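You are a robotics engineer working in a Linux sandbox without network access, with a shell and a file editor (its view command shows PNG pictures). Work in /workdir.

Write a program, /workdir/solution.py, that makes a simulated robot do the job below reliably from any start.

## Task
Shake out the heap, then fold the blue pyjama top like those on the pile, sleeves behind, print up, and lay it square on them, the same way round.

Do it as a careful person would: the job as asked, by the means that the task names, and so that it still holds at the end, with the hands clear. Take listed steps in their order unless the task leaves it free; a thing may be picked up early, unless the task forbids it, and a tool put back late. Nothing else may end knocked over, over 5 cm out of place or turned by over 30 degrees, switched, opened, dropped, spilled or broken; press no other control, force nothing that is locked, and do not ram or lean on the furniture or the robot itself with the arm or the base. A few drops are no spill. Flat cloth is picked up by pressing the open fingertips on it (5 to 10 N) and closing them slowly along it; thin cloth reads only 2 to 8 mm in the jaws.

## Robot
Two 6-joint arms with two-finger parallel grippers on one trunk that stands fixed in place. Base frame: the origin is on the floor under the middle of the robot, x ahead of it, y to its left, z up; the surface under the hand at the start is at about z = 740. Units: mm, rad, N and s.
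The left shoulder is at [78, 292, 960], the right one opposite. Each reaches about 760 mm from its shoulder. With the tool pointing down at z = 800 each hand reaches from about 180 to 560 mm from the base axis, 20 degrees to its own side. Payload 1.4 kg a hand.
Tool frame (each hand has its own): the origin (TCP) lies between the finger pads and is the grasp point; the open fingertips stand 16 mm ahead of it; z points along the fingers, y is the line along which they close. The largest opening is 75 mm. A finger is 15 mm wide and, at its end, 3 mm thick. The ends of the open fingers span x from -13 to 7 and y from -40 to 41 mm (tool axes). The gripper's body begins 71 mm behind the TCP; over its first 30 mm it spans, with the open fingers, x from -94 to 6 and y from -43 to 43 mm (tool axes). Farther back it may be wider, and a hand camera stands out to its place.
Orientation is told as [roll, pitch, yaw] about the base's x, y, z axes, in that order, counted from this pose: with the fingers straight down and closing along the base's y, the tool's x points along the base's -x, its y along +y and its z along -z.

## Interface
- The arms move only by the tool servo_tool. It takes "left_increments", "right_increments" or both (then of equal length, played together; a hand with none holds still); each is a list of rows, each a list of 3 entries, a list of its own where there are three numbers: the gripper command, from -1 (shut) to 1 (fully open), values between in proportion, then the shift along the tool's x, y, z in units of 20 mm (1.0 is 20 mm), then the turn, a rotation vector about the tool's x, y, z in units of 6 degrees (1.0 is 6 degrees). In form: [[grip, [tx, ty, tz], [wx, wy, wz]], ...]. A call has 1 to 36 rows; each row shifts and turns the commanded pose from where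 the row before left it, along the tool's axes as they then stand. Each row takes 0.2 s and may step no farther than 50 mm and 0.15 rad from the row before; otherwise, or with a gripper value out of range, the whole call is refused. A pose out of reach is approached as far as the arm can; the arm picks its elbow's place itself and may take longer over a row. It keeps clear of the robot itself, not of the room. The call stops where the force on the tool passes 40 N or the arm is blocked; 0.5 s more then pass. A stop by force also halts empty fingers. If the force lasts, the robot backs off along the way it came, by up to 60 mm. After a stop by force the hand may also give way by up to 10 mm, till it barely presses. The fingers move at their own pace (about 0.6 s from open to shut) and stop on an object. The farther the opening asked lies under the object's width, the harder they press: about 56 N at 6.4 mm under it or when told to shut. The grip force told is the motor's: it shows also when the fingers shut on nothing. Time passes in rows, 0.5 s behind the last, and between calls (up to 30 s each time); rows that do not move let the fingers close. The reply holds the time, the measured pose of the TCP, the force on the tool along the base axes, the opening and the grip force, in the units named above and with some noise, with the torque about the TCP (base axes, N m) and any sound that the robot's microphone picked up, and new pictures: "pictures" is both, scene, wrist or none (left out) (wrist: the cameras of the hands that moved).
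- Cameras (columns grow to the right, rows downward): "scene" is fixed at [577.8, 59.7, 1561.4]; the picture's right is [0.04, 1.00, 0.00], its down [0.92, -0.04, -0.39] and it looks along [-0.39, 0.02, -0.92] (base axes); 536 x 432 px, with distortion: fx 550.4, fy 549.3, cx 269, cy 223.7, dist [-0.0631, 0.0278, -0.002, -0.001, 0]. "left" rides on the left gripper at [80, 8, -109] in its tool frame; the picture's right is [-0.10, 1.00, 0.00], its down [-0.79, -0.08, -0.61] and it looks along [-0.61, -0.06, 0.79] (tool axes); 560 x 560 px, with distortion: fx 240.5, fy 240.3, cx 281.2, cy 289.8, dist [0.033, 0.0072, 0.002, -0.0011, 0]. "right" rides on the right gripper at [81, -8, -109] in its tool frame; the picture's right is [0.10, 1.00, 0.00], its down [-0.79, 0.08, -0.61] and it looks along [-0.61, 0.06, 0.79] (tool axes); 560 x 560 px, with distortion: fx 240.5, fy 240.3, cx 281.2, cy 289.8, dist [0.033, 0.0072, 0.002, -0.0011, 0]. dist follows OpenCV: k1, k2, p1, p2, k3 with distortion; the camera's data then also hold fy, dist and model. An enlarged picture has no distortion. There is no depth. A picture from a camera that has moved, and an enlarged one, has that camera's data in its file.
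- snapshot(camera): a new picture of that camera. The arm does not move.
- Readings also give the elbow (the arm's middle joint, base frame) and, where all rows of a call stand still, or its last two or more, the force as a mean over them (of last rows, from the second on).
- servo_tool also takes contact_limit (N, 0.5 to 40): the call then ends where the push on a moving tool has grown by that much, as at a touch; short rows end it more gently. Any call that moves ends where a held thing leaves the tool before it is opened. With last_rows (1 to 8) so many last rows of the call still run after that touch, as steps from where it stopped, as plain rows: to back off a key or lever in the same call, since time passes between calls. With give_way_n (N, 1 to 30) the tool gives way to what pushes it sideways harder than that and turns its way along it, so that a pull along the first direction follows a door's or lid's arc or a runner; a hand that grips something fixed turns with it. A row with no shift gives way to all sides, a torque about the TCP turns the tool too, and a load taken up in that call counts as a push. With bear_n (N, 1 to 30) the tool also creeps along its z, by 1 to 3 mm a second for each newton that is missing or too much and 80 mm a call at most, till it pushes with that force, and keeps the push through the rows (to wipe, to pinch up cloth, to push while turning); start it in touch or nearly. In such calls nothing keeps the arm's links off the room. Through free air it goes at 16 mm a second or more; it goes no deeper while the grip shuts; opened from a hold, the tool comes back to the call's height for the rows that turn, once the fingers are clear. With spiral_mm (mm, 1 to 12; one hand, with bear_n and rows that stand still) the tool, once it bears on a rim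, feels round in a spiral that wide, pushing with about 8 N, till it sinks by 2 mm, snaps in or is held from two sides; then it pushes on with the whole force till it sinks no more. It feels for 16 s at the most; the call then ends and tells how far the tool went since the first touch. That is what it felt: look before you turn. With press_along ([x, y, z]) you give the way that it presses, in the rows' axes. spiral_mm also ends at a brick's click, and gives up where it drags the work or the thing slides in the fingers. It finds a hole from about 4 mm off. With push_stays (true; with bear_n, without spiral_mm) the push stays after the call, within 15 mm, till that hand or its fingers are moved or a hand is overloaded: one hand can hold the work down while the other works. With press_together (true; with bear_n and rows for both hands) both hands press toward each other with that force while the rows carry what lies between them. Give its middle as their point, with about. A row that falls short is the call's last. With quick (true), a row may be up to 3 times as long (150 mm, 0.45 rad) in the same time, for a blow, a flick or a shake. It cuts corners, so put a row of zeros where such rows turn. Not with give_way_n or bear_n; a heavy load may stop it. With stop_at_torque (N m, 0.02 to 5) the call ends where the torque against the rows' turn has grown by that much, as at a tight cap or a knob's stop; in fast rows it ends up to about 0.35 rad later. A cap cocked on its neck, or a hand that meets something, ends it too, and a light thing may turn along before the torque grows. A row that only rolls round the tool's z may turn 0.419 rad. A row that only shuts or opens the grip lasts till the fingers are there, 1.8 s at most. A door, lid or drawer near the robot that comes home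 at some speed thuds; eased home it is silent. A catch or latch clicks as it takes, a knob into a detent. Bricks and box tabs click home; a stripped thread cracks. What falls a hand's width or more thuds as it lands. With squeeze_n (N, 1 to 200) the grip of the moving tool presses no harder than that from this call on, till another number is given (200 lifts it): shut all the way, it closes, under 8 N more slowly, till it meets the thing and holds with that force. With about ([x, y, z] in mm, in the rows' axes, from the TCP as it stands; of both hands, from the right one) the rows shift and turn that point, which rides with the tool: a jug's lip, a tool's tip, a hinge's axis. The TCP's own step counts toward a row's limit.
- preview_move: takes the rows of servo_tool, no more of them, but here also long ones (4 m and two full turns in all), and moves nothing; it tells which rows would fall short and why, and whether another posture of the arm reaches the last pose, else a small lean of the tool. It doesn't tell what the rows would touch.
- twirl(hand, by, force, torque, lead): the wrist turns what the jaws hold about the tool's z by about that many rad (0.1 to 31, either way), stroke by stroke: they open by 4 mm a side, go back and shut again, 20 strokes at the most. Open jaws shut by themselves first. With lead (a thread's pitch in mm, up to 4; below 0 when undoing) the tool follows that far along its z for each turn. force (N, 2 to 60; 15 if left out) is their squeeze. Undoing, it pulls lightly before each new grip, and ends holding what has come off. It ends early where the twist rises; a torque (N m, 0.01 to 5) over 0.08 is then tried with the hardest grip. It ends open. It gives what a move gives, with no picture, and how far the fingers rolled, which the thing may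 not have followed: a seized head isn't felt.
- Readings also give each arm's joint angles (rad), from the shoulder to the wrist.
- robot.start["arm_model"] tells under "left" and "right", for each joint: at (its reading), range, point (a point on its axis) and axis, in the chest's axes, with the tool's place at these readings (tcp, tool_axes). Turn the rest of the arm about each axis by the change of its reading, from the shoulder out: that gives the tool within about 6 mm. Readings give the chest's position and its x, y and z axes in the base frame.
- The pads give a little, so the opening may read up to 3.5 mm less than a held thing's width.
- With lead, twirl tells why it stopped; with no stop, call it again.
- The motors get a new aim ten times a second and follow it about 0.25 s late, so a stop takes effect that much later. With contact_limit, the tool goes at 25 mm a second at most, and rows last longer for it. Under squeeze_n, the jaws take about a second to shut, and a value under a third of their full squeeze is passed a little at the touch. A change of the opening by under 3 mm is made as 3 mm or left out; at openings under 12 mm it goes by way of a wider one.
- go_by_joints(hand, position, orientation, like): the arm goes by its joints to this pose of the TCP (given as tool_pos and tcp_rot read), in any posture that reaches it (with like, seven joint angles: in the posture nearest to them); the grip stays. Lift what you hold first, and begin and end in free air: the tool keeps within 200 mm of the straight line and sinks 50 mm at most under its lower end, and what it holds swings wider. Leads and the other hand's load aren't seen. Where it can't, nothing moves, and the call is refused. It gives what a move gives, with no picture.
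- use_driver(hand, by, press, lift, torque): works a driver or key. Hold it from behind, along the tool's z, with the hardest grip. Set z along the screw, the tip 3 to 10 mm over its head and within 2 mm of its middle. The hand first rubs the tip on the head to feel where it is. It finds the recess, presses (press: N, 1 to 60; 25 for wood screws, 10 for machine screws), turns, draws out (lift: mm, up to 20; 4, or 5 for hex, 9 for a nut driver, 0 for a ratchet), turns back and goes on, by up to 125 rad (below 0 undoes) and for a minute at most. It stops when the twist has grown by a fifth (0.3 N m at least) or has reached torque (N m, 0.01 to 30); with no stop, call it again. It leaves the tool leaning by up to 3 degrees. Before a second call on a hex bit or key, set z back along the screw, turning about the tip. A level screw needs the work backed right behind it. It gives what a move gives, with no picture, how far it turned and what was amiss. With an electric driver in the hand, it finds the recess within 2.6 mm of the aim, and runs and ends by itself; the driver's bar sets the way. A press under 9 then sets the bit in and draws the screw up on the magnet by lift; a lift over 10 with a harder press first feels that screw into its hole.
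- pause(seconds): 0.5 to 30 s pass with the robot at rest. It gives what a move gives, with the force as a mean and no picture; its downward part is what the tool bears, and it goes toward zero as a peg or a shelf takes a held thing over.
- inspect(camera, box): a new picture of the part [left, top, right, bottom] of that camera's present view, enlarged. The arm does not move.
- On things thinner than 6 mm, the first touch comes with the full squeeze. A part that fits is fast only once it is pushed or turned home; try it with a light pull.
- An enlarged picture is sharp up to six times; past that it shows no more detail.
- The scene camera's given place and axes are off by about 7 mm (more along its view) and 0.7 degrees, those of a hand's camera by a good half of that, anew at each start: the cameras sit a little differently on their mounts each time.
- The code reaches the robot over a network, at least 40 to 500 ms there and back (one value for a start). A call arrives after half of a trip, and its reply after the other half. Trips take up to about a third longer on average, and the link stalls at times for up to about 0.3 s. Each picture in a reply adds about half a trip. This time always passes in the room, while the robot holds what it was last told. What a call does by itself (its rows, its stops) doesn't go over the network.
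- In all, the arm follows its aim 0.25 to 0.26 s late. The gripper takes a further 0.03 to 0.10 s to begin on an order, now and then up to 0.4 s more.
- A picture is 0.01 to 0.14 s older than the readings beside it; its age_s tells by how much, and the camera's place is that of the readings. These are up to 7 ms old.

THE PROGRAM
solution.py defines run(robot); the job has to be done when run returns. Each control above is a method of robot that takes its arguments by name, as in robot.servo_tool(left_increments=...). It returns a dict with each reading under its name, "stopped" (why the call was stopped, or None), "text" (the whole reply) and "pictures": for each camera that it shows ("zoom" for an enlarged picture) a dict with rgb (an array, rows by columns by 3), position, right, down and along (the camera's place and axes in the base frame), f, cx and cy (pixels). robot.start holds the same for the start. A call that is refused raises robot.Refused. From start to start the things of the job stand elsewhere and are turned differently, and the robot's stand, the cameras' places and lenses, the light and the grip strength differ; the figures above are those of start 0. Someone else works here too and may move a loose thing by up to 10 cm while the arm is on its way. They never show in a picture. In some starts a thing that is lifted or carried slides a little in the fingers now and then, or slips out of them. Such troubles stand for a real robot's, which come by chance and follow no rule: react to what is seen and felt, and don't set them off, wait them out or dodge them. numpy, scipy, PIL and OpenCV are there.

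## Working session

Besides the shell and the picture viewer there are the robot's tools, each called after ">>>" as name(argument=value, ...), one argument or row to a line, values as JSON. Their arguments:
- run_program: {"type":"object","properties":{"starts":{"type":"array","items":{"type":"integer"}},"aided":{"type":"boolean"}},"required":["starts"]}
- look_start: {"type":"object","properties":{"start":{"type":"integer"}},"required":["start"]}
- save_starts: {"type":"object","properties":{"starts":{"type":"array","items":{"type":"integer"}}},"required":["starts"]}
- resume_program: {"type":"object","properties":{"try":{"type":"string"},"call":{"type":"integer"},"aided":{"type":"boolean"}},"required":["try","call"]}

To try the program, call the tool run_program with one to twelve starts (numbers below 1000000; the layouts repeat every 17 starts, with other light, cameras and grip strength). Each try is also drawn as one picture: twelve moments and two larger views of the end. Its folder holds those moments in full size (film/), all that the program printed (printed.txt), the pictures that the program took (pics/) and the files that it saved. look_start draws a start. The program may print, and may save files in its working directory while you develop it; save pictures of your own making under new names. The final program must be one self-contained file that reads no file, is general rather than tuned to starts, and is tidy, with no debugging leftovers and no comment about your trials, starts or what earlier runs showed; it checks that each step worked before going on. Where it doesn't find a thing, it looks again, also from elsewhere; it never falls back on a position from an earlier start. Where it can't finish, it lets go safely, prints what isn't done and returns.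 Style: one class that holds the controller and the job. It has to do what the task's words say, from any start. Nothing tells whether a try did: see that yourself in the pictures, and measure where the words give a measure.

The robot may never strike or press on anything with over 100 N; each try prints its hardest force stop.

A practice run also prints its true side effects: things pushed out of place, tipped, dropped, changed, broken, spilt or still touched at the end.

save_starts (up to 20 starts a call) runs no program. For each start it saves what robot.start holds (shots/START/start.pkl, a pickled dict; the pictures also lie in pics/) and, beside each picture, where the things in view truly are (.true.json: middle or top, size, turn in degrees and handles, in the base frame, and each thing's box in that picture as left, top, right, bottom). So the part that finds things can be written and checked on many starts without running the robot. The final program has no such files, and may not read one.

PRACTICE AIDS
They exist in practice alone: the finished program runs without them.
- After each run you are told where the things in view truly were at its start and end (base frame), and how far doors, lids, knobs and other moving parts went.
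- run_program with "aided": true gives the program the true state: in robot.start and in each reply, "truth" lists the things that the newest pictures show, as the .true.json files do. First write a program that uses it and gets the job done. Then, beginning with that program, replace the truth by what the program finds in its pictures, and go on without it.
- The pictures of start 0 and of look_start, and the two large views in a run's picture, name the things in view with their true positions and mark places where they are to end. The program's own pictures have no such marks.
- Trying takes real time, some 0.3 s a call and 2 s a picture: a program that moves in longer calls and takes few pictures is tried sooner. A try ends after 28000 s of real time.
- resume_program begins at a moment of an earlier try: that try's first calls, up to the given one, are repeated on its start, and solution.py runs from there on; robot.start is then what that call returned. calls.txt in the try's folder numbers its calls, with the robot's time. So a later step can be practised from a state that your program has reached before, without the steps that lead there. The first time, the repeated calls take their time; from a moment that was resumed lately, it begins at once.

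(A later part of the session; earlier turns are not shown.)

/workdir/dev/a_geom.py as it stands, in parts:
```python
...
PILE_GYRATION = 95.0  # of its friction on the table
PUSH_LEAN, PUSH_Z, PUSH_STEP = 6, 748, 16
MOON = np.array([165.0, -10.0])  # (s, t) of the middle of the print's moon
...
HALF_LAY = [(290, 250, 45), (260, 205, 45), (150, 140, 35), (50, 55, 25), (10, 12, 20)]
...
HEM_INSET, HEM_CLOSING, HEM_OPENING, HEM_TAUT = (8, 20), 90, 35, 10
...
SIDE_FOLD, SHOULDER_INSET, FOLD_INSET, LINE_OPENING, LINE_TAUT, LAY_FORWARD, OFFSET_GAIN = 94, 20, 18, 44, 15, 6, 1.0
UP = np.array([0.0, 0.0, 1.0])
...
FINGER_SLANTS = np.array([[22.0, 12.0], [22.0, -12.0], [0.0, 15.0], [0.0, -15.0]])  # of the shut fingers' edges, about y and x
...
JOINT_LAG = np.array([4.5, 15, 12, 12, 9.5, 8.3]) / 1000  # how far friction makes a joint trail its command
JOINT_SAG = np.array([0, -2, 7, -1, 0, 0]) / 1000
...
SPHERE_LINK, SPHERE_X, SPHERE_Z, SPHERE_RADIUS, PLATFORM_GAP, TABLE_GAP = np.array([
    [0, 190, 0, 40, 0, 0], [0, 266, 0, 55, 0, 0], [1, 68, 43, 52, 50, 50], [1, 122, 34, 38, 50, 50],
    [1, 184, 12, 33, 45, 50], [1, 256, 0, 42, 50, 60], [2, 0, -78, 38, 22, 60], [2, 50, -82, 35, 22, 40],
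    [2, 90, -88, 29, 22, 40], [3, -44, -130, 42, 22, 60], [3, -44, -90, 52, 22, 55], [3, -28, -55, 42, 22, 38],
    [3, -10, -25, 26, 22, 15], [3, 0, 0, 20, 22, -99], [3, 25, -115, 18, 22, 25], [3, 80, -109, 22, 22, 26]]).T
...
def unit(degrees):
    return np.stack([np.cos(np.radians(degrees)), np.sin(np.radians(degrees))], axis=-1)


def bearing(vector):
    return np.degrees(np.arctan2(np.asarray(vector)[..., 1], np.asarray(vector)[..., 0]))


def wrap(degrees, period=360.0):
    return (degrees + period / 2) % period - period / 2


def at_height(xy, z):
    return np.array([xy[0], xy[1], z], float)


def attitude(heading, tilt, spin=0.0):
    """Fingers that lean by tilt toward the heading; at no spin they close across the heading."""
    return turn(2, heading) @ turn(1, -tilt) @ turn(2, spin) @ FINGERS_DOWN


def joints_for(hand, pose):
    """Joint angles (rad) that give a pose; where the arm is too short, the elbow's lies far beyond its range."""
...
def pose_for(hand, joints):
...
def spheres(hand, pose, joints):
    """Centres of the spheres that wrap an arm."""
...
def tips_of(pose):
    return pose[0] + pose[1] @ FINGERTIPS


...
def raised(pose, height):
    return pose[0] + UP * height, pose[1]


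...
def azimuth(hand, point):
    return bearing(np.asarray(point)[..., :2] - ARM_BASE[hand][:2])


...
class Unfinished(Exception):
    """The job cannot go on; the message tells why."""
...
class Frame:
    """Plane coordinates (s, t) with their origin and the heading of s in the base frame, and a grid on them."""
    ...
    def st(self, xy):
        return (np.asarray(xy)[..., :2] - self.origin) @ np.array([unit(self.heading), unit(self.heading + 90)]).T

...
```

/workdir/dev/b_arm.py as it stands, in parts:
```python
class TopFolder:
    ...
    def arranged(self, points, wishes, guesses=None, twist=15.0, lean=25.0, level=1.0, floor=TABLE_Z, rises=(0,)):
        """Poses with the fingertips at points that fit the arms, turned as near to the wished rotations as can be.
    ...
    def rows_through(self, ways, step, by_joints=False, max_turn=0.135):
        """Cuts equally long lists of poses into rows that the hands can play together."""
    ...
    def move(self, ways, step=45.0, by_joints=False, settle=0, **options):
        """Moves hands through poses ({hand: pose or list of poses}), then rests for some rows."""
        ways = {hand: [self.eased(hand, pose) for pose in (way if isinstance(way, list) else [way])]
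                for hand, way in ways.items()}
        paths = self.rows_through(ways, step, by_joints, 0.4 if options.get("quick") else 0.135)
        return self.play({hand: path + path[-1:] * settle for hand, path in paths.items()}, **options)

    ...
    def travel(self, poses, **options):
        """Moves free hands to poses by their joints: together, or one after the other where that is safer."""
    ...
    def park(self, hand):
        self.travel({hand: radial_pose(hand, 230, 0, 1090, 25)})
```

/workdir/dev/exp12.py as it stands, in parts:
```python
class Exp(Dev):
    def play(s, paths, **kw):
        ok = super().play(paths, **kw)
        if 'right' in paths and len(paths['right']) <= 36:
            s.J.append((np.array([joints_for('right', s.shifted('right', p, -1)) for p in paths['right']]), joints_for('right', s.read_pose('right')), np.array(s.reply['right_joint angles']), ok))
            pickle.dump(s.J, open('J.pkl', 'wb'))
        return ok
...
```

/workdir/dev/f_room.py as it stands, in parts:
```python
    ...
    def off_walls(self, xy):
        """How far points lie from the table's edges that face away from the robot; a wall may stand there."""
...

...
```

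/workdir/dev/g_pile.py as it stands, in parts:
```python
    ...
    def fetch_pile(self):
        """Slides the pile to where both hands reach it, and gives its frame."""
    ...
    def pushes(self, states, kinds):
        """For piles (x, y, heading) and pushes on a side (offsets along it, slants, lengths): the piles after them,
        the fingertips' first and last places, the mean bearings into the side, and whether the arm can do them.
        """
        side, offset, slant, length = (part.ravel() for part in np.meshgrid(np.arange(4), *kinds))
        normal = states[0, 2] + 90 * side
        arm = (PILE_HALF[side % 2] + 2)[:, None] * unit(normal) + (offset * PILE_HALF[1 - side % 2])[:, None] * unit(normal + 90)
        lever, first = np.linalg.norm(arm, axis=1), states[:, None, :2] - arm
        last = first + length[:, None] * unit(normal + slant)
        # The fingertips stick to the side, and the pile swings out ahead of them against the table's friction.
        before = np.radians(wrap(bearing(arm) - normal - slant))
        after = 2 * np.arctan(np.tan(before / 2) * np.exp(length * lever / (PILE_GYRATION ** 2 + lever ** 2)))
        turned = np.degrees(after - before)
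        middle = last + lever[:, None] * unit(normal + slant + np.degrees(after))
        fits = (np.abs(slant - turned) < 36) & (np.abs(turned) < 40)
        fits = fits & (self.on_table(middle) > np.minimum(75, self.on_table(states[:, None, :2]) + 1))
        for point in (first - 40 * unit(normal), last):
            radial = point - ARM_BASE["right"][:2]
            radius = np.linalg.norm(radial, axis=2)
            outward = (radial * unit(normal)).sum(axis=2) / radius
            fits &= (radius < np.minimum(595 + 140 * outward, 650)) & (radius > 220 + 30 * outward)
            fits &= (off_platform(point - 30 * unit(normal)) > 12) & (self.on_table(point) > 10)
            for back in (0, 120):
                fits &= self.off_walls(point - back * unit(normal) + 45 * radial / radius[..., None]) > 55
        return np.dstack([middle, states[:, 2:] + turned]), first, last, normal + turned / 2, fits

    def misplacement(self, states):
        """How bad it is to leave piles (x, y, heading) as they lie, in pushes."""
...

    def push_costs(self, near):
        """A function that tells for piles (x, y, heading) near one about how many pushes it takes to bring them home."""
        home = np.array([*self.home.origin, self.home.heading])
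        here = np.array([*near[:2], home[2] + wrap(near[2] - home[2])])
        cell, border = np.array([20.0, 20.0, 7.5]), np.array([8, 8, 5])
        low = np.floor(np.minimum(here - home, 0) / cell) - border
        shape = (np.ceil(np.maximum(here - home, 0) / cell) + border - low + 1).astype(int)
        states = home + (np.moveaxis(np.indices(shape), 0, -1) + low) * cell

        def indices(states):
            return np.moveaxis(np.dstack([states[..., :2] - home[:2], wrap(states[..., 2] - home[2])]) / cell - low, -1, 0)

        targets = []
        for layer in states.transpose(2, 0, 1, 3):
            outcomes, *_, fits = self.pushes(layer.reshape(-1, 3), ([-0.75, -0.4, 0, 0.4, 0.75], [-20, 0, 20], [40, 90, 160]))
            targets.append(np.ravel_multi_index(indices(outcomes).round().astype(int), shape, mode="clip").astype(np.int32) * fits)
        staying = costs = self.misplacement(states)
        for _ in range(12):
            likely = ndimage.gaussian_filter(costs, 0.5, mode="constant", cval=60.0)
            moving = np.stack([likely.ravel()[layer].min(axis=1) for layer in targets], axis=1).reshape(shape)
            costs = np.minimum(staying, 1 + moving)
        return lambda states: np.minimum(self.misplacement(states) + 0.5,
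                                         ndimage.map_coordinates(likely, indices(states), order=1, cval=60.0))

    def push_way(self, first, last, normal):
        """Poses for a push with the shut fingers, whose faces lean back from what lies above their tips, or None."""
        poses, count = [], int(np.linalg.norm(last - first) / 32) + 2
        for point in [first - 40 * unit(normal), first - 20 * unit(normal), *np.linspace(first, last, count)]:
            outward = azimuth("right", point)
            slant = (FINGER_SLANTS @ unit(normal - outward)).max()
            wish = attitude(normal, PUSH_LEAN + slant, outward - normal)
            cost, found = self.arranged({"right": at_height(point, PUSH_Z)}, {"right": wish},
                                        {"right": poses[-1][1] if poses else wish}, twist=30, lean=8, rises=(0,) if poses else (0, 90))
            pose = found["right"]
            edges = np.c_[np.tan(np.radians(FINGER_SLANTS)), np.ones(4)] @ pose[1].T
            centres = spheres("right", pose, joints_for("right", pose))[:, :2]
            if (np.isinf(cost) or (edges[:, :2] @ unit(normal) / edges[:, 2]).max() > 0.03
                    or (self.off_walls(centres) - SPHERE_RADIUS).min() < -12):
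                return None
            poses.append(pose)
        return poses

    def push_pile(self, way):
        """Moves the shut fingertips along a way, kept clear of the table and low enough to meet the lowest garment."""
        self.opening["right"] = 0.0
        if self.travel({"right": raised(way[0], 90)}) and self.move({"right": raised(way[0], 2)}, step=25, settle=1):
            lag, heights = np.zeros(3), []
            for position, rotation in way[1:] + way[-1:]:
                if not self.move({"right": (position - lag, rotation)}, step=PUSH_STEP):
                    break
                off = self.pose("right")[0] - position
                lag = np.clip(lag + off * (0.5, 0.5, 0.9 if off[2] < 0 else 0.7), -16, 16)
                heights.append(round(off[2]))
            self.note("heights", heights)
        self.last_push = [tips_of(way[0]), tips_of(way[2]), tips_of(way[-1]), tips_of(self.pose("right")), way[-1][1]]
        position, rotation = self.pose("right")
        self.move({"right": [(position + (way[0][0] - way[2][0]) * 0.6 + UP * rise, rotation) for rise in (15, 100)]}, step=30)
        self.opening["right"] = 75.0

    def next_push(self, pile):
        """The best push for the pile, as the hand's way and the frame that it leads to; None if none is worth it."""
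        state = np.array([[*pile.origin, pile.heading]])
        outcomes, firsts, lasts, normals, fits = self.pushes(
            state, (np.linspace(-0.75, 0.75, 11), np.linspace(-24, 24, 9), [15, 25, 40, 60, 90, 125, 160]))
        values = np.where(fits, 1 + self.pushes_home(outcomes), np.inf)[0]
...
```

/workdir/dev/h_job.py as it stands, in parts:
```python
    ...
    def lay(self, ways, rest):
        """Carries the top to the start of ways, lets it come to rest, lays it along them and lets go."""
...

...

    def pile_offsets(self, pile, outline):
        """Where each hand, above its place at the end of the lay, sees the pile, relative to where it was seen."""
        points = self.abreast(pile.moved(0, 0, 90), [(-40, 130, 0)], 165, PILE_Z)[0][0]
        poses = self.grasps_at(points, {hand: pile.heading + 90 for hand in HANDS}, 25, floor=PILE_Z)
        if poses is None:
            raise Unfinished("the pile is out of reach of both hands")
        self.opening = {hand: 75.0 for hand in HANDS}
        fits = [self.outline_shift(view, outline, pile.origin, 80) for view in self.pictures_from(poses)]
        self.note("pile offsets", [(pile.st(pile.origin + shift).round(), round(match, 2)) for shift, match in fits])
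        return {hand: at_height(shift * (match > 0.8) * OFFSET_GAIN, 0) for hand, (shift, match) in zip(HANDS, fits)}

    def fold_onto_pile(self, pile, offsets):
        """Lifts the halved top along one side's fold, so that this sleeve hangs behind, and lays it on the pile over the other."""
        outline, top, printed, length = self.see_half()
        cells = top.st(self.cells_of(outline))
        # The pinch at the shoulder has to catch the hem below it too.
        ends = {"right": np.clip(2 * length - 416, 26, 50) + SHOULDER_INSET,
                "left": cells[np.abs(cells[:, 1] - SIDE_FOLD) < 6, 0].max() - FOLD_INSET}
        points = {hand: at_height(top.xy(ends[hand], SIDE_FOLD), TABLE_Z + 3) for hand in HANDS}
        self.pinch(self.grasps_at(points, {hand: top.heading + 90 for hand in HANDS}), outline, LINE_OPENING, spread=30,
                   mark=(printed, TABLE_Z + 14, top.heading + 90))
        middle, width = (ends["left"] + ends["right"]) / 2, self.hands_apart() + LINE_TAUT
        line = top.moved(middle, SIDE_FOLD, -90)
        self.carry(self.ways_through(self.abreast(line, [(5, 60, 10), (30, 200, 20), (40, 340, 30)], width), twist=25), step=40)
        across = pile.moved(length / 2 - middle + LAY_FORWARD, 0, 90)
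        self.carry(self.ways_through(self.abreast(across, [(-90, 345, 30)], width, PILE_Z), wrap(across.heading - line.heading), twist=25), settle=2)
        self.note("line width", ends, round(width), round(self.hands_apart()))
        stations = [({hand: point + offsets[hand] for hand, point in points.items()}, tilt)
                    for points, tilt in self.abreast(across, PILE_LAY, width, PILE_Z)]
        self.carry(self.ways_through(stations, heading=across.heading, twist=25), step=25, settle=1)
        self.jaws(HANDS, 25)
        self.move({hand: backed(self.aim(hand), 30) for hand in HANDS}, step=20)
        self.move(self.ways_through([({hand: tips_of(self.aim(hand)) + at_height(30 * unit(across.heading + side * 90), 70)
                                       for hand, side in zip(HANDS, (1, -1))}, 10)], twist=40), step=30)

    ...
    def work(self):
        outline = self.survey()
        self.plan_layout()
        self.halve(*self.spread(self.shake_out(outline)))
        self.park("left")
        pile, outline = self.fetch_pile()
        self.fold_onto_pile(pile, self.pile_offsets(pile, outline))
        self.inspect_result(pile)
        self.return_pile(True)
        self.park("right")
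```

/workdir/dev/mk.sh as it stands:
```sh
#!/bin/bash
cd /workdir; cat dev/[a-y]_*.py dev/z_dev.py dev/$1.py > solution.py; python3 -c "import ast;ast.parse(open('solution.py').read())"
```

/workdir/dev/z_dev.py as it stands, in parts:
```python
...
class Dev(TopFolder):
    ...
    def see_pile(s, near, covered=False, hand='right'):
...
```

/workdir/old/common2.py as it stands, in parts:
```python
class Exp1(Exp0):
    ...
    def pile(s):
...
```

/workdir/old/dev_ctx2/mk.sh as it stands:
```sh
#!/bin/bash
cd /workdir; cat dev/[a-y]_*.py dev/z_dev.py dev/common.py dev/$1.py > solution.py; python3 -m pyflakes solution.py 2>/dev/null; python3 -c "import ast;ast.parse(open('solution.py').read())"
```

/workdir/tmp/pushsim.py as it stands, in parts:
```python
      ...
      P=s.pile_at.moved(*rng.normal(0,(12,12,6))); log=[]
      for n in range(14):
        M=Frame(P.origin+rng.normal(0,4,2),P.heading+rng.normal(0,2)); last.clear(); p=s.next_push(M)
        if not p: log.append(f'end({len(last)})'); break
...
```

```bash
cd /workdir; python3 - <<'E'
p='dev/g_pile.py'; s=open(p).read()
a=s.index("    def push_way("); 
s=s[:a]+'''    def push_way(self, first, last, normal):
        """Poses for a push with the shut fingers, whose front stands nearly upright, or None."""
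        poses, count = [], int(np.linalg.norm(last - first) / 32) + 2
        spin = azimuth("right", first) - normal
        for point in [first - 40 * unit(normal), first - 20 * unit(normal), *np.linspace(first, last, count)]:
            wish = attitude(normal, PUSH_LEAN + (FINGER_SLANTS @ unit(spin)).max(), spin)
            cost, found = self.arranged({"right": at_height(point, PUSH_Z)}, {"right": wish},
                                        {"right": poses[-1][1] if poses else wish}, twist=30, lean=8, rises=(0,) if poses else (0, 90))
            pose = found["right"]
            edges = np.c_[np.tan(np.radians(FINGER_SLANTS)), np.ones(4)] @ pose[1].T
            centres = spheres("right", pose, joints_for("right", pose))[:, :2]
            if (np.isinf(cost) or (edges[:, :2] @ unit(normal) / edges[:, 2]).max() > 0.06
                    or (self.off_walls(centres) - SPHERE_RADIUS).min() < -12):
                return None
            poses.append(pose)
            spin = bearing(pose[1][:, 1]) - 90 - normal
        return poses

    def push_pile(self, way):
        """Moves the shut fingertips along a way just over the table, each joint led by what its friction holds back."""
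        self.opening["right"] = 0.0
        above = raised(way[0], 90)
        done = self.travel({"right": above})
        lead, lag, before, heights = np.zeros(6), np.zeros(3), joints_for("right", above), []
        for pose in [raised(way[0], 8)] + way[1:] + way[-1:]:
            joints = joints_for("right", pose)
            lead = np.clip(lead + 6 * (joints - before), -JOINT_LAG, JOINT_LAG)
            position, rotation = pose_for("right", joints + lead - JOINT_SAG)
            done = done and self.play(self.rows_through({"right": [(position - lag, rotation)]}, PUSH_STEP))
            off = self.pose("right")[0] - pose[0]
            lag, before = np.clip(lag + off * (0.4, 0.4, 0.7 if off[2] < 0 else PUSH_GAIN), -14, (14, 14, 8)), joints
            heights.append(round(off[2]))
        self.note("heights", heights)
        self.last_push = [tips_of(way[0]), tips_of(way[2]), tips_of(way[-1]), tips_of(self.pose("right")), way[-1][1]]
        position, rotation = self.pose("right")
        self.move({"right": [(position + (way[0][0] - way[2][0]) * 0.6 + UP * rise, rotation) for rise in (15, 100)]}, step=30)
        self.opening["right"] = 75.0

    def next_push(self, pile, futile):
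        """The best push for the pile, as the hand's way and the frame that it leads to; None if none is worth it.

        futile lists the places where pushes began that led nowhere.
        """
        state = np.array([[*pile.origin, pile.heading]])
        staying = self.misplacement(state)[0]
        outcomes, firsts, lasts, normals, fits = self.pushes(
            state, (np.linspace(-0.65, 0.65, 11), np.linspace(-20, 20, 9), [20, 30] * int(staying < 15) + [40, 60, 90, 125, 160]))
        for point in futile:
            fits &= np.linalg.norm(firsts - point, axis=2) > 45
        values = np.where(fits, 1 + self.pushes_home(outcomes), np.inf)[0]
        best = values.reshape(44, -1).argmin(axis=1) + np.arange(0, len(values), len(values) // 44)
        for index in best[np.argsort(values[best])]:
            way = values[index] < staying and self.push_way(firsts[0, index], lasts[0, index], normals[index])
            if way:
                return way, Frame(outcomes[0, index], outcomes[0, index, 2])
        return None

    def return_pile(self, covered):
        """Pushes the pile back to where it lay."""
        self.pile, futile = self.see_pile(self.pile, covered), []
        for _ in range(20):
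            self.note("pile at", self.pile.origin, round(self.pile.heading), "off", self.home.st(self.pile.origin), round(wrap(self.pile.heading - self.home.heading)))
            push = self.next_push(self.pile, futile)
            if push is None:
                break
            self.note("push to", push[1].origin, round(push[1].heading))
            self.push_pile(push[0])
            before, self.pile = self.pile, self.see_pile(push[1], covered)
            moved = np.linalg.norm(self.pile.origin - before.origin) + 2 * abs(wrap(self.pile.heading - before.heading))
            futile = futile + [tips_of(push[0][2])[:2]] if moved < 12 else []
        off, turned = np.linalg.norm(self.pile.origin - self.home.origin), abs(wrap(self.pile.heading - self.home.heading))
        if off > 40 or turned > 24:
            raise Unfinished("the pile is %d mm and %d degrees from where it lay" % (off, turned))
'''
s=s.replace("([-0.75, -0.4, 0, 0.4, 0.75], [-20, 0, 20], [40, 90, 160])","([-0.65, -0.35, 0, 0.35, 0.65], [-18, 0, 18], [40, 90, 160])")
s=s.replace("np.minimum(595 + 140 * outward, 650)","np.minimum(588 + 135 * outward, 650)")
open(p,'w').write(s)
p='dev/a_geom.py'; s=open(p).read()
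s=s.replace("PUSH_LEAN, PUSH_Z, PUSH_STEP = 6, 748, 16","PUSH_LEAN, PUSH_Z, PUSH_STEP, PUSH_GAIN = 6, 748, 16, 0.4")
open(p,'w').write(s)
E
sed -i 's/s.next_push(M)/s.next_push(M,[])/; s/range(14)/range(20)/' tmp/pushsim.py
(OMP_NUM_THREADS=1 python3 tmp/pushsim.py '[0,1,2,3,4,5,6,7]' 1 > tmp/p1.txt &  OMP_NUM_THREADS=1 python3 tmp/pushsim.py '[8,10,11,12,13,14,15,16]' 1 > tmp/p2.txt; wait); cat tmp/p1.txt tmp/p2.txt | cut -c1-260
```

```text
0 pile [ 450. -270.] -66 half [530. 126.] -55
0 6.2 4 :125>169/-39 :125>243/-11 1:125>165/21 :160>10/6 end(0) cpu 4
0 6.2 4 :160>134/-36 :90>186/-14 :125>100/12 :125>12/-9 end(0) cpu 4
0 6.2 4 :125>170/-34 :125>252/-9 1:125>145/10 :160>13/-2 end(0) cpu 4
1 pile [ 420. -390.] -84 half [ 440. -114.] -107
1 8.7 6 2:125>593/-47 3:125>498/-21 :160>358/-35 :160>223/-40 :160>85/-17 :90>12/-1 end(0) cpu 8
1 8.7 8 2:90>596/-73 2:60>588/-59 :60>578/-45 2:90>515/-27 :160>351/-32 :160>220/-48 :160>95/-22 :125>8/6 end(0) cpu 8
1 8.7 7 :125>700/-56 2:160>589/-58 :160>445/-65 :160>300/-46 :160>153/-39 :160>41/-2 :40>11/4 end(0) cpu 8
2 pile [ 435. -270.] -82 half [500.  51.] -61
2 7.4 5 :160>364/-13 :60>362/2 1:160>213/14 :160>84/-17 :90>13/-3 end(0) cpu 5
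2 7.4 4 :160>372/-13 :160>233/14 :160>82/-6 :90>10/1 end(0) cpu 5
2 7.4 4 :160>366/-25 :160>220/-9 :60>168/-2 :160>13/3 end(0) cpu 5
3 pile [ 450. -240.] -68 half [530. 126.] -55
3 6.3 4 :90>319/-23 :160>194/-14 1:160>52/1 :60>6/-1 end(0) cpu 3
3 6.3 4 :90>318/-23 :160>201/-12 :160>54/0 :60>6/-2 end(0) cpu 3
3 6.3 4 :90>328/-28 :160>187/-24 :160>40/-3 :40>6/-2 end(0) cpu 3
4 pile [ 450. -240.] -68 half [530.  96.] -58
4 6.2 3 :160>185/-47 :90>129/-28 :160>11/-5 end(0) cpu 3
4 6.2 7 :160>213/-57 :125>95/-45 :90>144/-26 :90>196/-6 1:125>94/17 :90>21/9 :30>14/5 end(0) cpu 3
4 6.2 5 1:90>431/-46 :160>277/-48 :160>161/-25 :160>23/0 :20>1/-2 end(0) cpu 3
5 pile [ 450. -270.] -66 half [530. 126.] -55
5 7.0 5 2:125>515/-62 :160>371/-47 :160>243/-27 :160>99/-6 :90>8/1 end(0) cpu 3
5 7.0 5 1:160>562/-66 :160>414/-70 :160>293/-46 :160>150/-21 :160>8/-0 end(0) cpu 3
5 7.0 5 3:125>329/-40 :90>375/-18 1:90>305/0 :160>164/-20 :160>13/-9 end(0) cpu 3
6 pile [ 450. -255.] -65 half [530. 126.] -55
6 6.8 4 2:90>188/-37 :90>237/-10 :160>83/-0 :90>4/-2 end(0) cpu 4
6 6.8 7 3:160>49/-64 :125>140/-39 :125>212/-16 :90>159/6 :160>44/-12 1:125>132/-19 :125>5/-5 end(0) cpu 4
6 6.8 5 3:160>358/-75 :160>210/-60 :90>154/-42 :160>46/-5 :60>13/1 end(0) cpu 4
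7 pile [ 450. -195.] -64 half [530. 141.] -54
7 12.2 8 :160>422/-67 :90>375/-61 :90>293/-50 :125>213/-22 :160>308/5 :125>210/10 :160>57/15 :90>20/1 end(0) cpu 7
7 12.2 8 :90>566/-55 :160>453/-62 :125>387/-59 :160>254/-35 :160>334/4 :160>222/14 :90>146/32 :160>13/6 end(0) cpu 7
7 12.2 6 :125>584/-54 :160>476/-48 :160>382/-8 :160>289/22 :160>138/26 :160>18/1 end(0) cpu 7
8 pile [ 450. -225.] -67 half [530. 126.] -55
8 7.4 5 4:90>259/-96 3:90>207/-78 :125>274/-45 :160>131/-16 :125>12/-5 end(0) cpu 4
8 7.4 4 1:160>211/-73 :125>278/-42 :160>137/-13 :160>18/-5 end(0) cpu 4
8 7.4 6 :160>212/-75 :60>239/-62 :125>318/-33 :90>241/-21 :125>135/-34 :160>3/-4 end(0) cpu 4
10 pile [ 450. -240.] -68 half [530. 126.] -55
10 7.1 4 :160>290/-91 :160>170/-60 :160>77/-22 :90>9/-5 end(0) cpu 5
10 7.1 5 :160>271/-93 :160>129/-70 :125>214/-48 :160>98/-12 :90>11/-5 end(0) cpu 5
10 7.1 6 :160>295/-67 :90>262/-49 :60>305/-37 :125>218/-8 :160>81/-26 :125>8/5 end(0) cpu 5
11 pile [ 450. -270.] -66 half [530. 126.] -55
11 7.4 6 1:125>422/-81 :125>314/-67 :160>182/-43 :60>149/-32 :160>27/4 :20>10/3 end(0) cpu 5
11 7.4 7 4:125>273/-72 :125>356/-47 :90>310/-23 3:40>351/-27 2:160>190/-22 :160>28/-16 :60>9/0 end(0) cpu 5
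11 7.4 7 3:90>265/-103 4:160>115/-90 :160>102/-60 :160>142/-37 :160>35/-13 :40>27/-2 :30>5/-1 end(0) cpu 5
12 pile [ 450. -240.] -68 half [530. 126.] -55
12 6.3 4 :160>199/-63 :160>77/-31 :90>43/-6 :40>13/-2 end(0) cpu 2
12 6.3 4 2:160>173/-62 :160>28/-47 :125>86/-23 :125>15/4 end(0) cpu 2
12 6.3 3 :160>188/-57 :160>96/-26 :125>11/-8 end(0) cpu 2
13 pile [ 450. -270.] -66 half [530. 126.] -55
13 7.2 8 2:160>227/-64 :160>357/-39 1:160>476/-8 :90>400/2 1:160>240/-16 :125>127/-33 :125>24/-13 :40>8/-4 end(0) cpu 3
13 7.2 6 1:90>273/-74 :60>247/-60 1:60>276/-47 :125>173/-20 :160>20/-4 :20>7/-2 end(0) cpu 3
13 7.2 7 :125>278/-58 :125>366/-34 :160>491/-7 :90>414/3 :160>272/-18 :160>134/-29 :160>10/-4 end(0) cpu 3
14 pile [ 450. -240.] -68 half [530. 126.] -55
14 6.6 5 :160>289/-20 1:90>259/-3 :160>104/14 :125>17/-0 :20>15/-0 end(0) cpu 3
14 6.6 4 :160>288/-52 :160>175/-23 :160>56/-14 :60>9/-4 end(0) cpu 3
14 6.6 5 :160>272/-57 :160>164/-22 :90>217/3 :160>69/-2 :60>11/-0 end(0) cpu 3
15 pile [ 465. -225.] -62 half [530. 126.] -55
15 7.5 4 :160>260/-58 :125>199/-29 1:160>45/-12 :60>5/-2 end(0) cpu 3
15 7.5 5 :160>286/-67 :160>189/-42 :90>251/-19 :160>103/-2 :90>12/-6 end(0) cpu 3
15 7.5 6 3:125>541/-63 3:160>387/-51 :160>259/-38 1:125>173/-16 :160>18/-3 :20>6/-1 end(0) cpu 3
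16 pile [ 450. -300.] -69 half [485.   6.] -70
16 9.3 7 :160>601/-42 :160>488/-34 :160>363/-3 :160>210/-5 :160>48/-6 :40>14/-7 1:20>7/-8 end(0) cpu 7
16 9.3 8 :90>564/1 :90>516/19 3:125>425/8 2:160>294/-9 :160>146/-19 1:125>202/0 :160>68/2 :60>12/0 end(0) cpu 7
16 9.3 11 :90>547/-4 :60>573/8 1:60>547/26 2:160>431/13 2:160>317/-3 :160>190/-11 2:90>128/-19 4:160>223/-46 :90>146/-31 :125>53/-14 :60>10/-7 end(0) cpu 7
```

```bash
cd /workdir; python3 - <<'E'
p='dev/h_job.py'; s=open(p).read()
a=s.index("    def pile_offsets("); b=s.index("    def fold_onto_pile(")
s=s[:a]+'''    def pile_offsets(self, pile):
        """How far across the pile each hand finds it from where the right one saw it."""
        self.park("right")
        off = pile.st(self.see_pile(pile, hand="left").origin)
        self.note("left offset", off)
        return {"left": at_height(np.clip(off[1], -20, 20) * OFFSET_GAIN * unit(pile.heading + 90), 0), "right": np.zeros(3)}

'''+s[b:]
s=s.replace("""        pile, outline = self.fetch_pile()
        self.fold_onto_pile(pile, self.pile_offsets(pile, outline))""","""        pile = self.fetch_pile()
        self.fold_onto_pile(pile, self.pile_offsets(pile))""")
open(p,'w').write(s)
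E
cat > dev/exp13.py <<'E'
class Exp(Dev): pass
X = dict(HEM_INSET=(18, 20), HEM_CLOSING=0, HEM_OPENING=32)
DRAG = dict(HALF_LAY=[(335, 245, 50), (305, 205, 45), (180, 140, 35), (60, 55, 25), (10, 12, 20)])
VAR = {0: {}, 1: X, 2: DRAG, 3: dict(X, **DRAG), 4: {}, 5: DRAG, 7: dict(X, **DRAG), 8: X, 10: DRAG, 12: X, 13: dict(X, **DRAG), 16: {}}
E
bash dev/mk.sh exp13; cat dev/fake.py | head -60; timeout 500 python3 dev/fake.py 3 | tail -20
```

```text
"""dry run of solution.py against a kinematic stand-in with recorded pictures (catches crashes only)"""
import sys, os, pickle, numpy as np
from scipy.spatial.transform import Rotation as Rot
N=int(sys.argv[1]); d=f'/workdir/tmp/dry_start{N}'; os.makedirs(d,exist_ok=True); os.chdir(d)
G={}; exec(compile(open('/workdir/solution.py').read(),'solution.py','exec'),G)
import cv2
st=pickle.load(open(f'/workdir/shots/{N%17}/start.pkl','rb')); R0=np.diag([-1.,1,-1])
class Fake:
    class Refused(Exception): pass
    def __init__(s):
        s.start=st; s.p={h:(np.array(st[h+'_tool_pos']),Rot.from_euler('xyz',st[h+'_tcp_rot']).as_matrix()@R0) for h in ('left','right')}; s.t=0; s.g=dict(left=75,right=75)
    def rep(s,cams=()):
        r=dict(st,text='',stopped=None,t=s.t,pictures={c:st['pictures'][c] for c in cams},truth=[])
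        for h,(p,R) in s.p.items(): r[h+'_tool_pos']=p.tolist(); r[h+'_tcp_rot']=Rot.from_matrix(R@R0).as_euler('xyz').tolist(); r[h+'_finger_gap']=max(3,s.g[h])
        return r
    def servo_tool(s,pictures=None,quick=False,**k):
        for h in s.p:
            rows=k.get(h+'_increments')
            if not rows: continue
            assert len(rows)<=36; p,R=s.p[h]
            for g,t,w in rows:
                assert np.linalg.norm(t)*20<=(150 if quick else 50) and np.linalg.norm(w)*np.radians(6)<=(.45 if quick else .15),(t,w)
                p=p+R@np.array(t)*20; R=R@Rot.from_rotvec(np.array(w)*np.radians(6)).as_matrix(); s.g[h]=(g+1)*37.5
                q=G['joints_for'](h,(p,R))
                if q is None or (q<G['JOINT_MIN']).any() or (q>G['JOINT_MAX']).any(): print('ROW OUT',s.t,h,p.round(),None if q is None else q.round(2))
            s.p[h]=p,R; n=len(rows)
        s.t+=n*.2+.5
        return s.rep(dict(both=('scene','left','right'),wrist=('left','right'),scene=('scene',)).get(pictures,()))
    def snapshot(s,camera): return s.rep([camera])

LY=pickle.load(open('/workdir/tmp/layouts.pkl','rb'))[N%17]; Frame=G['Frame']; E=G['Exp']; W=dict(pile=Frame(LY['home'],LY['home'][2]))
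def shape(F,f):
    g=Frame(F.xy(200,0),0,(-500,500),(-500,500)); a,b=F.st(g.points(0)).transpose(2,0,1); return g,f(a,b),744,'top'
shirt=lambda a,b:((a>np.maximum(0.53*(abs(b)-53),0))&(a<410)&(abs(b)<153))|((a>90)&(a<180)&(abs(b)<220))
def survey(s):
    s.table=LY['table']; s.home=s.pile=W['pile']; s.room_yaw=0; s.look_down(s.home.origin); g=Frame(LY['heap'].mean(0),0); m=np.zeros(g.shape,np.uint8)
    cv2.fillConvexPoly(m,cv2.convexHull(((g.st(LY['heap'])+400)/2)[:,::-1].astype(np.int32)),1); W['heap']=m; W['g']=g; return g,m>0,744,'top'
def find_top(s,views,z=0):
    import inspect; s.views=views
    if inspect.stack()[1].function=='cuff_grasps':
        g=W['g']; p=G['tips_of'](W['drop']); cv2.line(W['heap'],(200,200),tuple(((g.st(p)+400)/2)[::-1].astype(int).tolist()),1,12); return g,W['heap']>0,744,'top'
    return shape(s.spread_at,lambda a,b:(a>350)&(a<630)&(abs(b)<152))
def see_top(s,guess,at,z): s.views=s.look(guess.xy(at,0)); return shape(guess,shirt if at>150 else lambda a,b:shirt(a,b)&(a<226)),guess
def see_pile(s,near,covered=False,hand='right'): s.look_down(near.origin,hand); return W['pile']
def wrapm(name,after):
    old=getattr(E,name)
    def f(s,*a,**k): r=old(s,*a,**k); after(s,r,*a); return r
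    setattr(E,name,f)
wrapm('draw_pile',lambda s,r,p,goal:W.update(pile=goal)); wrapm('next_push',lambda s,r,*a:r and W.update(pile=r[1])); wrapm('let_go',lambda s,r,*a:W.update(drop=s.aim('left')))
E.survey=survey; E.find_top=find_top; E.see_top=see_top; E.see_pile=see_pile; E.print_frame=lambda s,v,g,*a:g; E.locate=lambda s,v:v; E.find_lines=lambda s,v:v; E.outline_shift=lambda s,*a:(np.zeros(2),1.); E.dump=lambda *a,**k:None
op=E.play; GAP=[999,0]
def play(s,paths,**k):
    g=s.least_gap(paths)
    if g<GAP[0]: GAP[:]=g,f.t
    return op(s,paths,**k)
E.play=play
f=Fake(); G['run'](f); L=open('log.txt').read().split('\n'); print(N,'t',round(f.t),'gap',np.round(GAP),'pushes',sum(l.startswith('push to') for l in L),[l for l in L if l.startswith('EXC')])
3 t 185 gap [41. 99.] pushes 4 []
```

>>> run_program(
  starts=[0,1,2,3,4,5,7,8,10,12,13,16],
  aided=true,
)

```text
start 0: the program ran to its end; ended at 291 s after 118 calls; force stops 0; side effects: none; picture: runs/028_start0/film.png
truly, at the start (base frame, mm): blue pyjama top middle [461.0, 95.0, 771.0], its own corners (two of the hem, then the upper outer ends) [[383.0, 87.0, 741.0], [456.0, 97.0, 742.0], [514.0, -6.0, 741.0], [406.0, 169.0, 741.0]], the middle of its top edge [546.0, 72.0, 745.0], 20% lying open
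truly, at the end (base frame, mm): blue pyjama top middle [520.0, -511.0, 796.0], its own corners (two of the hem, then the upper outer ends) [[608.0, -530.0, 783.0], [601.0, -591.0, 786.0], [500.0, -497.0, 795.0], [550.0, -552.0, 788.0]], the middle of its top edge [626.0, -518.0, 791.0], 27% lying open

start 1: the program ran to its end; ended at 425 s after 189 calls; force stops 0; side effects: none; picture: runs/028_start1/film.png
truly, at the start (base frame, mm): blue pyjama top middle [393.0, -330.0, 771.0], its own corners (two of the hem, then the upper outer ends) [[326.0, -289.0, 741.0], [390.0, -325.0, 742.0], [373.0, -442.0, 741.0], [395.0, -238.0, 741.0]], the middle of its top edge [446.0, -401.0, 745.0], 21% lying open
truly, at the end (base frame, mm): blue pyjama top middle [-92.0, -807.0, 794.0], its own corners (two of the hem, then the upper outer ends) [[-73.0, -783.0, 783.0], [-110.0, -759.0, 783.0], [-96.0, -791.0, 790.0], [13.0, -742.0, 761.0]], the middle of its top edge [-23.0, -955.0, 774.0], 32% lying open

start 2: the program ran to its end; ended at 379 s after 173 calls; force stops 1, the hardest at 40 N; side effects: pyjama pile was pushed out of place; picture: runs/028_start2/film.png
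truly, at the start (base frame, mm): blue pyjama top middle [428.0, 15.0, 771.0], its own corners (two of the hem, then the upper outer ends) [[379.0, 75.0, 741.0], [427.0, 20.0, 742.0], [373.0, -85.0, 741.0], [461.0, 102.0, 741.0]], the middle of its top edge [456.0, -69.0, 745.0], 21% lying open
truly, at the end (base frame, mm): blue pyjama top middle [32.0, -627.0, 796.0], its own corners (two of the hem, then the upper outer ends) [[53.0, -716.0, 783.0], [9.0, -717.0, 785.0], [48.0, -626.0, 792.0], [-4.0, -643.0, 783.0]], the middle of its top edge [79.0, -719.0, 790.0], 29% lying open; folded orange pyjama top middle [48.0, -641.0, 771.0], turned -159.0 degrees; folded green pyjama top middle [51.0, -642.0, 750.0], turned -157.0 degrees

start 3: the program ran to its end; ended at 328 s after 134 calls; force stops 0; side effects: none; picture: runs/028_start3/film.png
truly, at the start (base frame, mm): blue pyjama top middle [360.0, 139.0, 771.0], its own corners (two of the hem, then the upper outer ends) [[291.0, 101.0, 741.0], [354.0, 139.0, 742.0], [447.0, 66.0, 741.0], [280.0, 186.0, 741.0]], the middle of its top edge [447.0, 151.0, 745.0], 21% lying open
truly, at the end (base frame, mm): blue pyjama top middle [371.0, -522.0, 794.0], its own corners (two of the hem, then the upper outer ends) [[476.0, -560.0, 784.0], [427.0, -607.0, 783.0], [389.0, -510.0, 794.0], [368.0, -568.0, 786.0]], the middle of its top edge [467.0, -562.0, 791.0], 29% lying open; folded orange pyjama top middle [389.0, -517.0, 771.0], turned -118.0 degrees; folded green pyjama top middle [389.0, -514.0, 750.0], turned -119.0 degrees

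start 4: the program ran to its end; ended at 305 s after 143 calls; force stops 0; side effects: none; picture: runs/028_start4/film.png
truly, at the start (base frame, mm): blue pyjama top middle [475.0, 56.0, 771.0], its own corners (two of the hem, then the upper outer ends) [[398.0, 42.0, 741.0], [470.0, 58.0, 742.0], [536.0, -40.0, 741.0], [414.0, 126.0, 741.0]], the middle of its top edge [562.0, 40.0, 745.0], 21% lying open
truly, at the end (base frame, mm): blue pyjama top middle [412.0, -600.0, 786.0], its own corners (two of the hem, then the upper outer ends) [[487.0, -651.0, 789.0], [473.0, -702.0, 750.0], [409.0, -678.0, 767.0], [404.0, -628.0, 783.0]], the middle of its top edge [511.0, -636.0, 798.0], 31% lying open

start 5: the program ran to its end; ended at 351 s after 146 calls; force stops 1, the hardest at 40 N; side effects: none; picture: runs/028_start5/film.png
truly, at the start (base frame, mm): blue pyjama top middle [436.0, 78.0, 771.0], its own corners (two of the hem, then the upper outer ends) [[358.0, 70.0, 741.0], [431.0, 80.0, 742.0], [488.0, -23.0, 741.0], [381.0, 153.0, 741.0]], the middle of its top edge [521.0, 55.0, 745.0], 20% lying open
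truly, at the end (base frame, mm): blue pyjama top middle [331.0, -719.0, 795.0], its own corners (two of the hem, then the upper outer ends) [[425.0, -748.0, 783.0], [413.0, -788.0, 783.0], [340.0, -701.0, 792.0], [330.0, -752.0, 783.0]], the middle of its top edge [436.0, -719.0, 792.0], 27% lying open

start 7: the program ran to its end; ended at 534 s after 231 calls; force stops 0; side effects: none; picture: runs/028_start7/film.png
truly, at the start (base frame, mm): blue pyjama top middle [496.0, 72.0, 771.0], its own corners (two of the hem, then the upper outer ends) [[459.0, 140.0, 741.0], [496.0, 77.0, 742.0], [422.0, -15.0, 741.0], [544.0, 151.0, 741.0]], the middle of its top edge [507.0, -16.0, 745.0], 20% lying open
truly, at the end (base frame, mm): blue pyjama top middle [24.0, -555.0, 794.0], its own corners (two of the hem, then the upper outer ends) [[111.0, -593.0, 783.0], [109.0, -660.0, 767.0], [44.0, -547.0, 799.0], [22.0, -576.0, 782.0]], the middle of its top edge [130.0, -550.0, 794.0], 29% lying open

start 8: the program ran to its end; ended at 286 s after 129 calls; force stops 0; side effects: none; picture: runs/028_start8/film.png
truly, at the start (base frame, mm): blue pyjama top middle [493.0, 34.0, 771.0], its own corners (two of the hem, then the upper outer ends) [[421.0, 4.0, 741.0], [488.0, 35.0, 742.0], [572.0, -48.0, 741.0], [419.0, 90.0, 741.0]], the middle of its top edge [582.0, 36.0, 745.0], 21% lying open
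truly, at the end (base frame, mm): blue pyjama top middle [483.0, -573.0, 797.0], its own corners (two of the hem, then the upper outer ends) [[578.0, -556.0, 785.0], [607.0, -597.0, 783.0], [491.0, -536.0, 797.0], [496.0, -597.0, 783.0]], the middle of its top edge [580.0, -534.0, 796.0], 26% lying open

start 10: the program ran to its end; ended at 320 s after 141 calls; force stops 0; side effects: none; picture: runs/028_start10/film.png
truly, at the start (base frame, mm): blue pyjama top middle [433.0, 95.0, 771.0], its own corners (two of the hem, then the upper outer ends) [[355.0, 85.0, 741.0], [427.0, 97.0, 742.0], [487.0, -5.0, 741.0], [376.0, 168.0, 741.0]], the middle of its top edge [519.0, 74.0, 745.0], 20% lying open
truly, at the end (base frame, mm): blue pyjama top middle [522.0, -680.0, 794.0], its own corners (two of the hem, then the upper outer ends) [[613.0, -614.0, 785.0], [642.0, -724.0, 787.0], [521.0, -672.0, 786.0], [552.0, -692.0, 786.0]], the middle of its top edge [630.0, -662.0, 785.0], 31% lying open

start 12: the program ran to its end; ended at 269 s after 114 calls; force stops 0; side effects: none; picture: runs/028_start12/film.png
truly, at the start (base frame, mm): blue pyjama top middle [547.0, 114.0, 771.0], its own corners (two of the hem, then the upper outer ends) [[469.0, 103.0, 741.0], [541.0, 116.0, 742.0], [603.0, 16.0, 741.0], [488.0, 186.0, 741.0]], the middle of its top edge [633.0, 95.0, 745.0], 20% lying open
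truly, at the end (base frame, mm): blue pyjama top middle [475.0, -574.0, 793.0], its own corners (two of the hem, then the upper outer ends) [[577.0, -595.0, 783.0], [526.0, -666.0, 783.0], [503.0, -594.0, 783.0], [450.0, -592.0, 783.0]], the middle of its top edge [575.0, -589.0, 806.0], 29% lying open

start 13: the program ran to its end; ended at 271 s after 112 calls; force stops 0; side effects: none; picture: runs/028_start13/film.png
truly, at the start (base frame, mm): blue pyjama top middle [455.0, 94.0, 771.0], its own corners (two of the hem, then the upper outer ends) [[377.0, 92.0, 741.0], [450.0, 96.0, 742.0], [499.0, -11.0, 741.0], [407.0, 173.0, 741.0]], the middle of its top edge [538.0, 63.0, 745.0], 21% lying open
truly, at the end (base frame, mm): blue pyjama top middle [502.0, -624.0, 797.0], its own corners (two of the hem, then the upper outer ends) [[602.0, -596.0, 783.0], [632.0, -648.0, 783.0], [478.0, -613.0, 804.0], [528.0, -653.0, 788.0]], the middle of its top edge [589.0, -562.0, 801.0], 27% lying open

start 16: the program ran to its end; ended at 374 s after 178 calls; force stops 0; side effects: none; picture: runs/028_start16/film.png
truly, at the start (base frame, mm): blue pyjama top middle [383.0, -106.0, 771.0], its own corners (two of the hem, then the upper outer ends) [[341.0, -41.0, 741.0], [383.0, -101.0, 742.0], [317.0, -198.0, 741.0], [425.0, -24.0, 741.0]], the middle of its top edge [401.0, -193.0, 745.0], 20% lying open
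truly, at the end (base frame, mm): blue pyjama top middle [-32.0, -625.0, 790.0], its own corners (two of the hem, then the upper outer ends) [[57.0, -680.0, 783.0], [-2.0, -711.0, 799.0], [-52.0, -632.0, 787.0], [-36.0, -662.0, 783.0]], the middle of its top edge [56.0, -675.0, 797.0], 30% lying open; folded orange pyjama top middle [-4.0, -607.0, 771.0], turned -122.0 degrees; folded green pyjama top middle [8.0, -604.0, 750.0], turned -127.0 degrees
```

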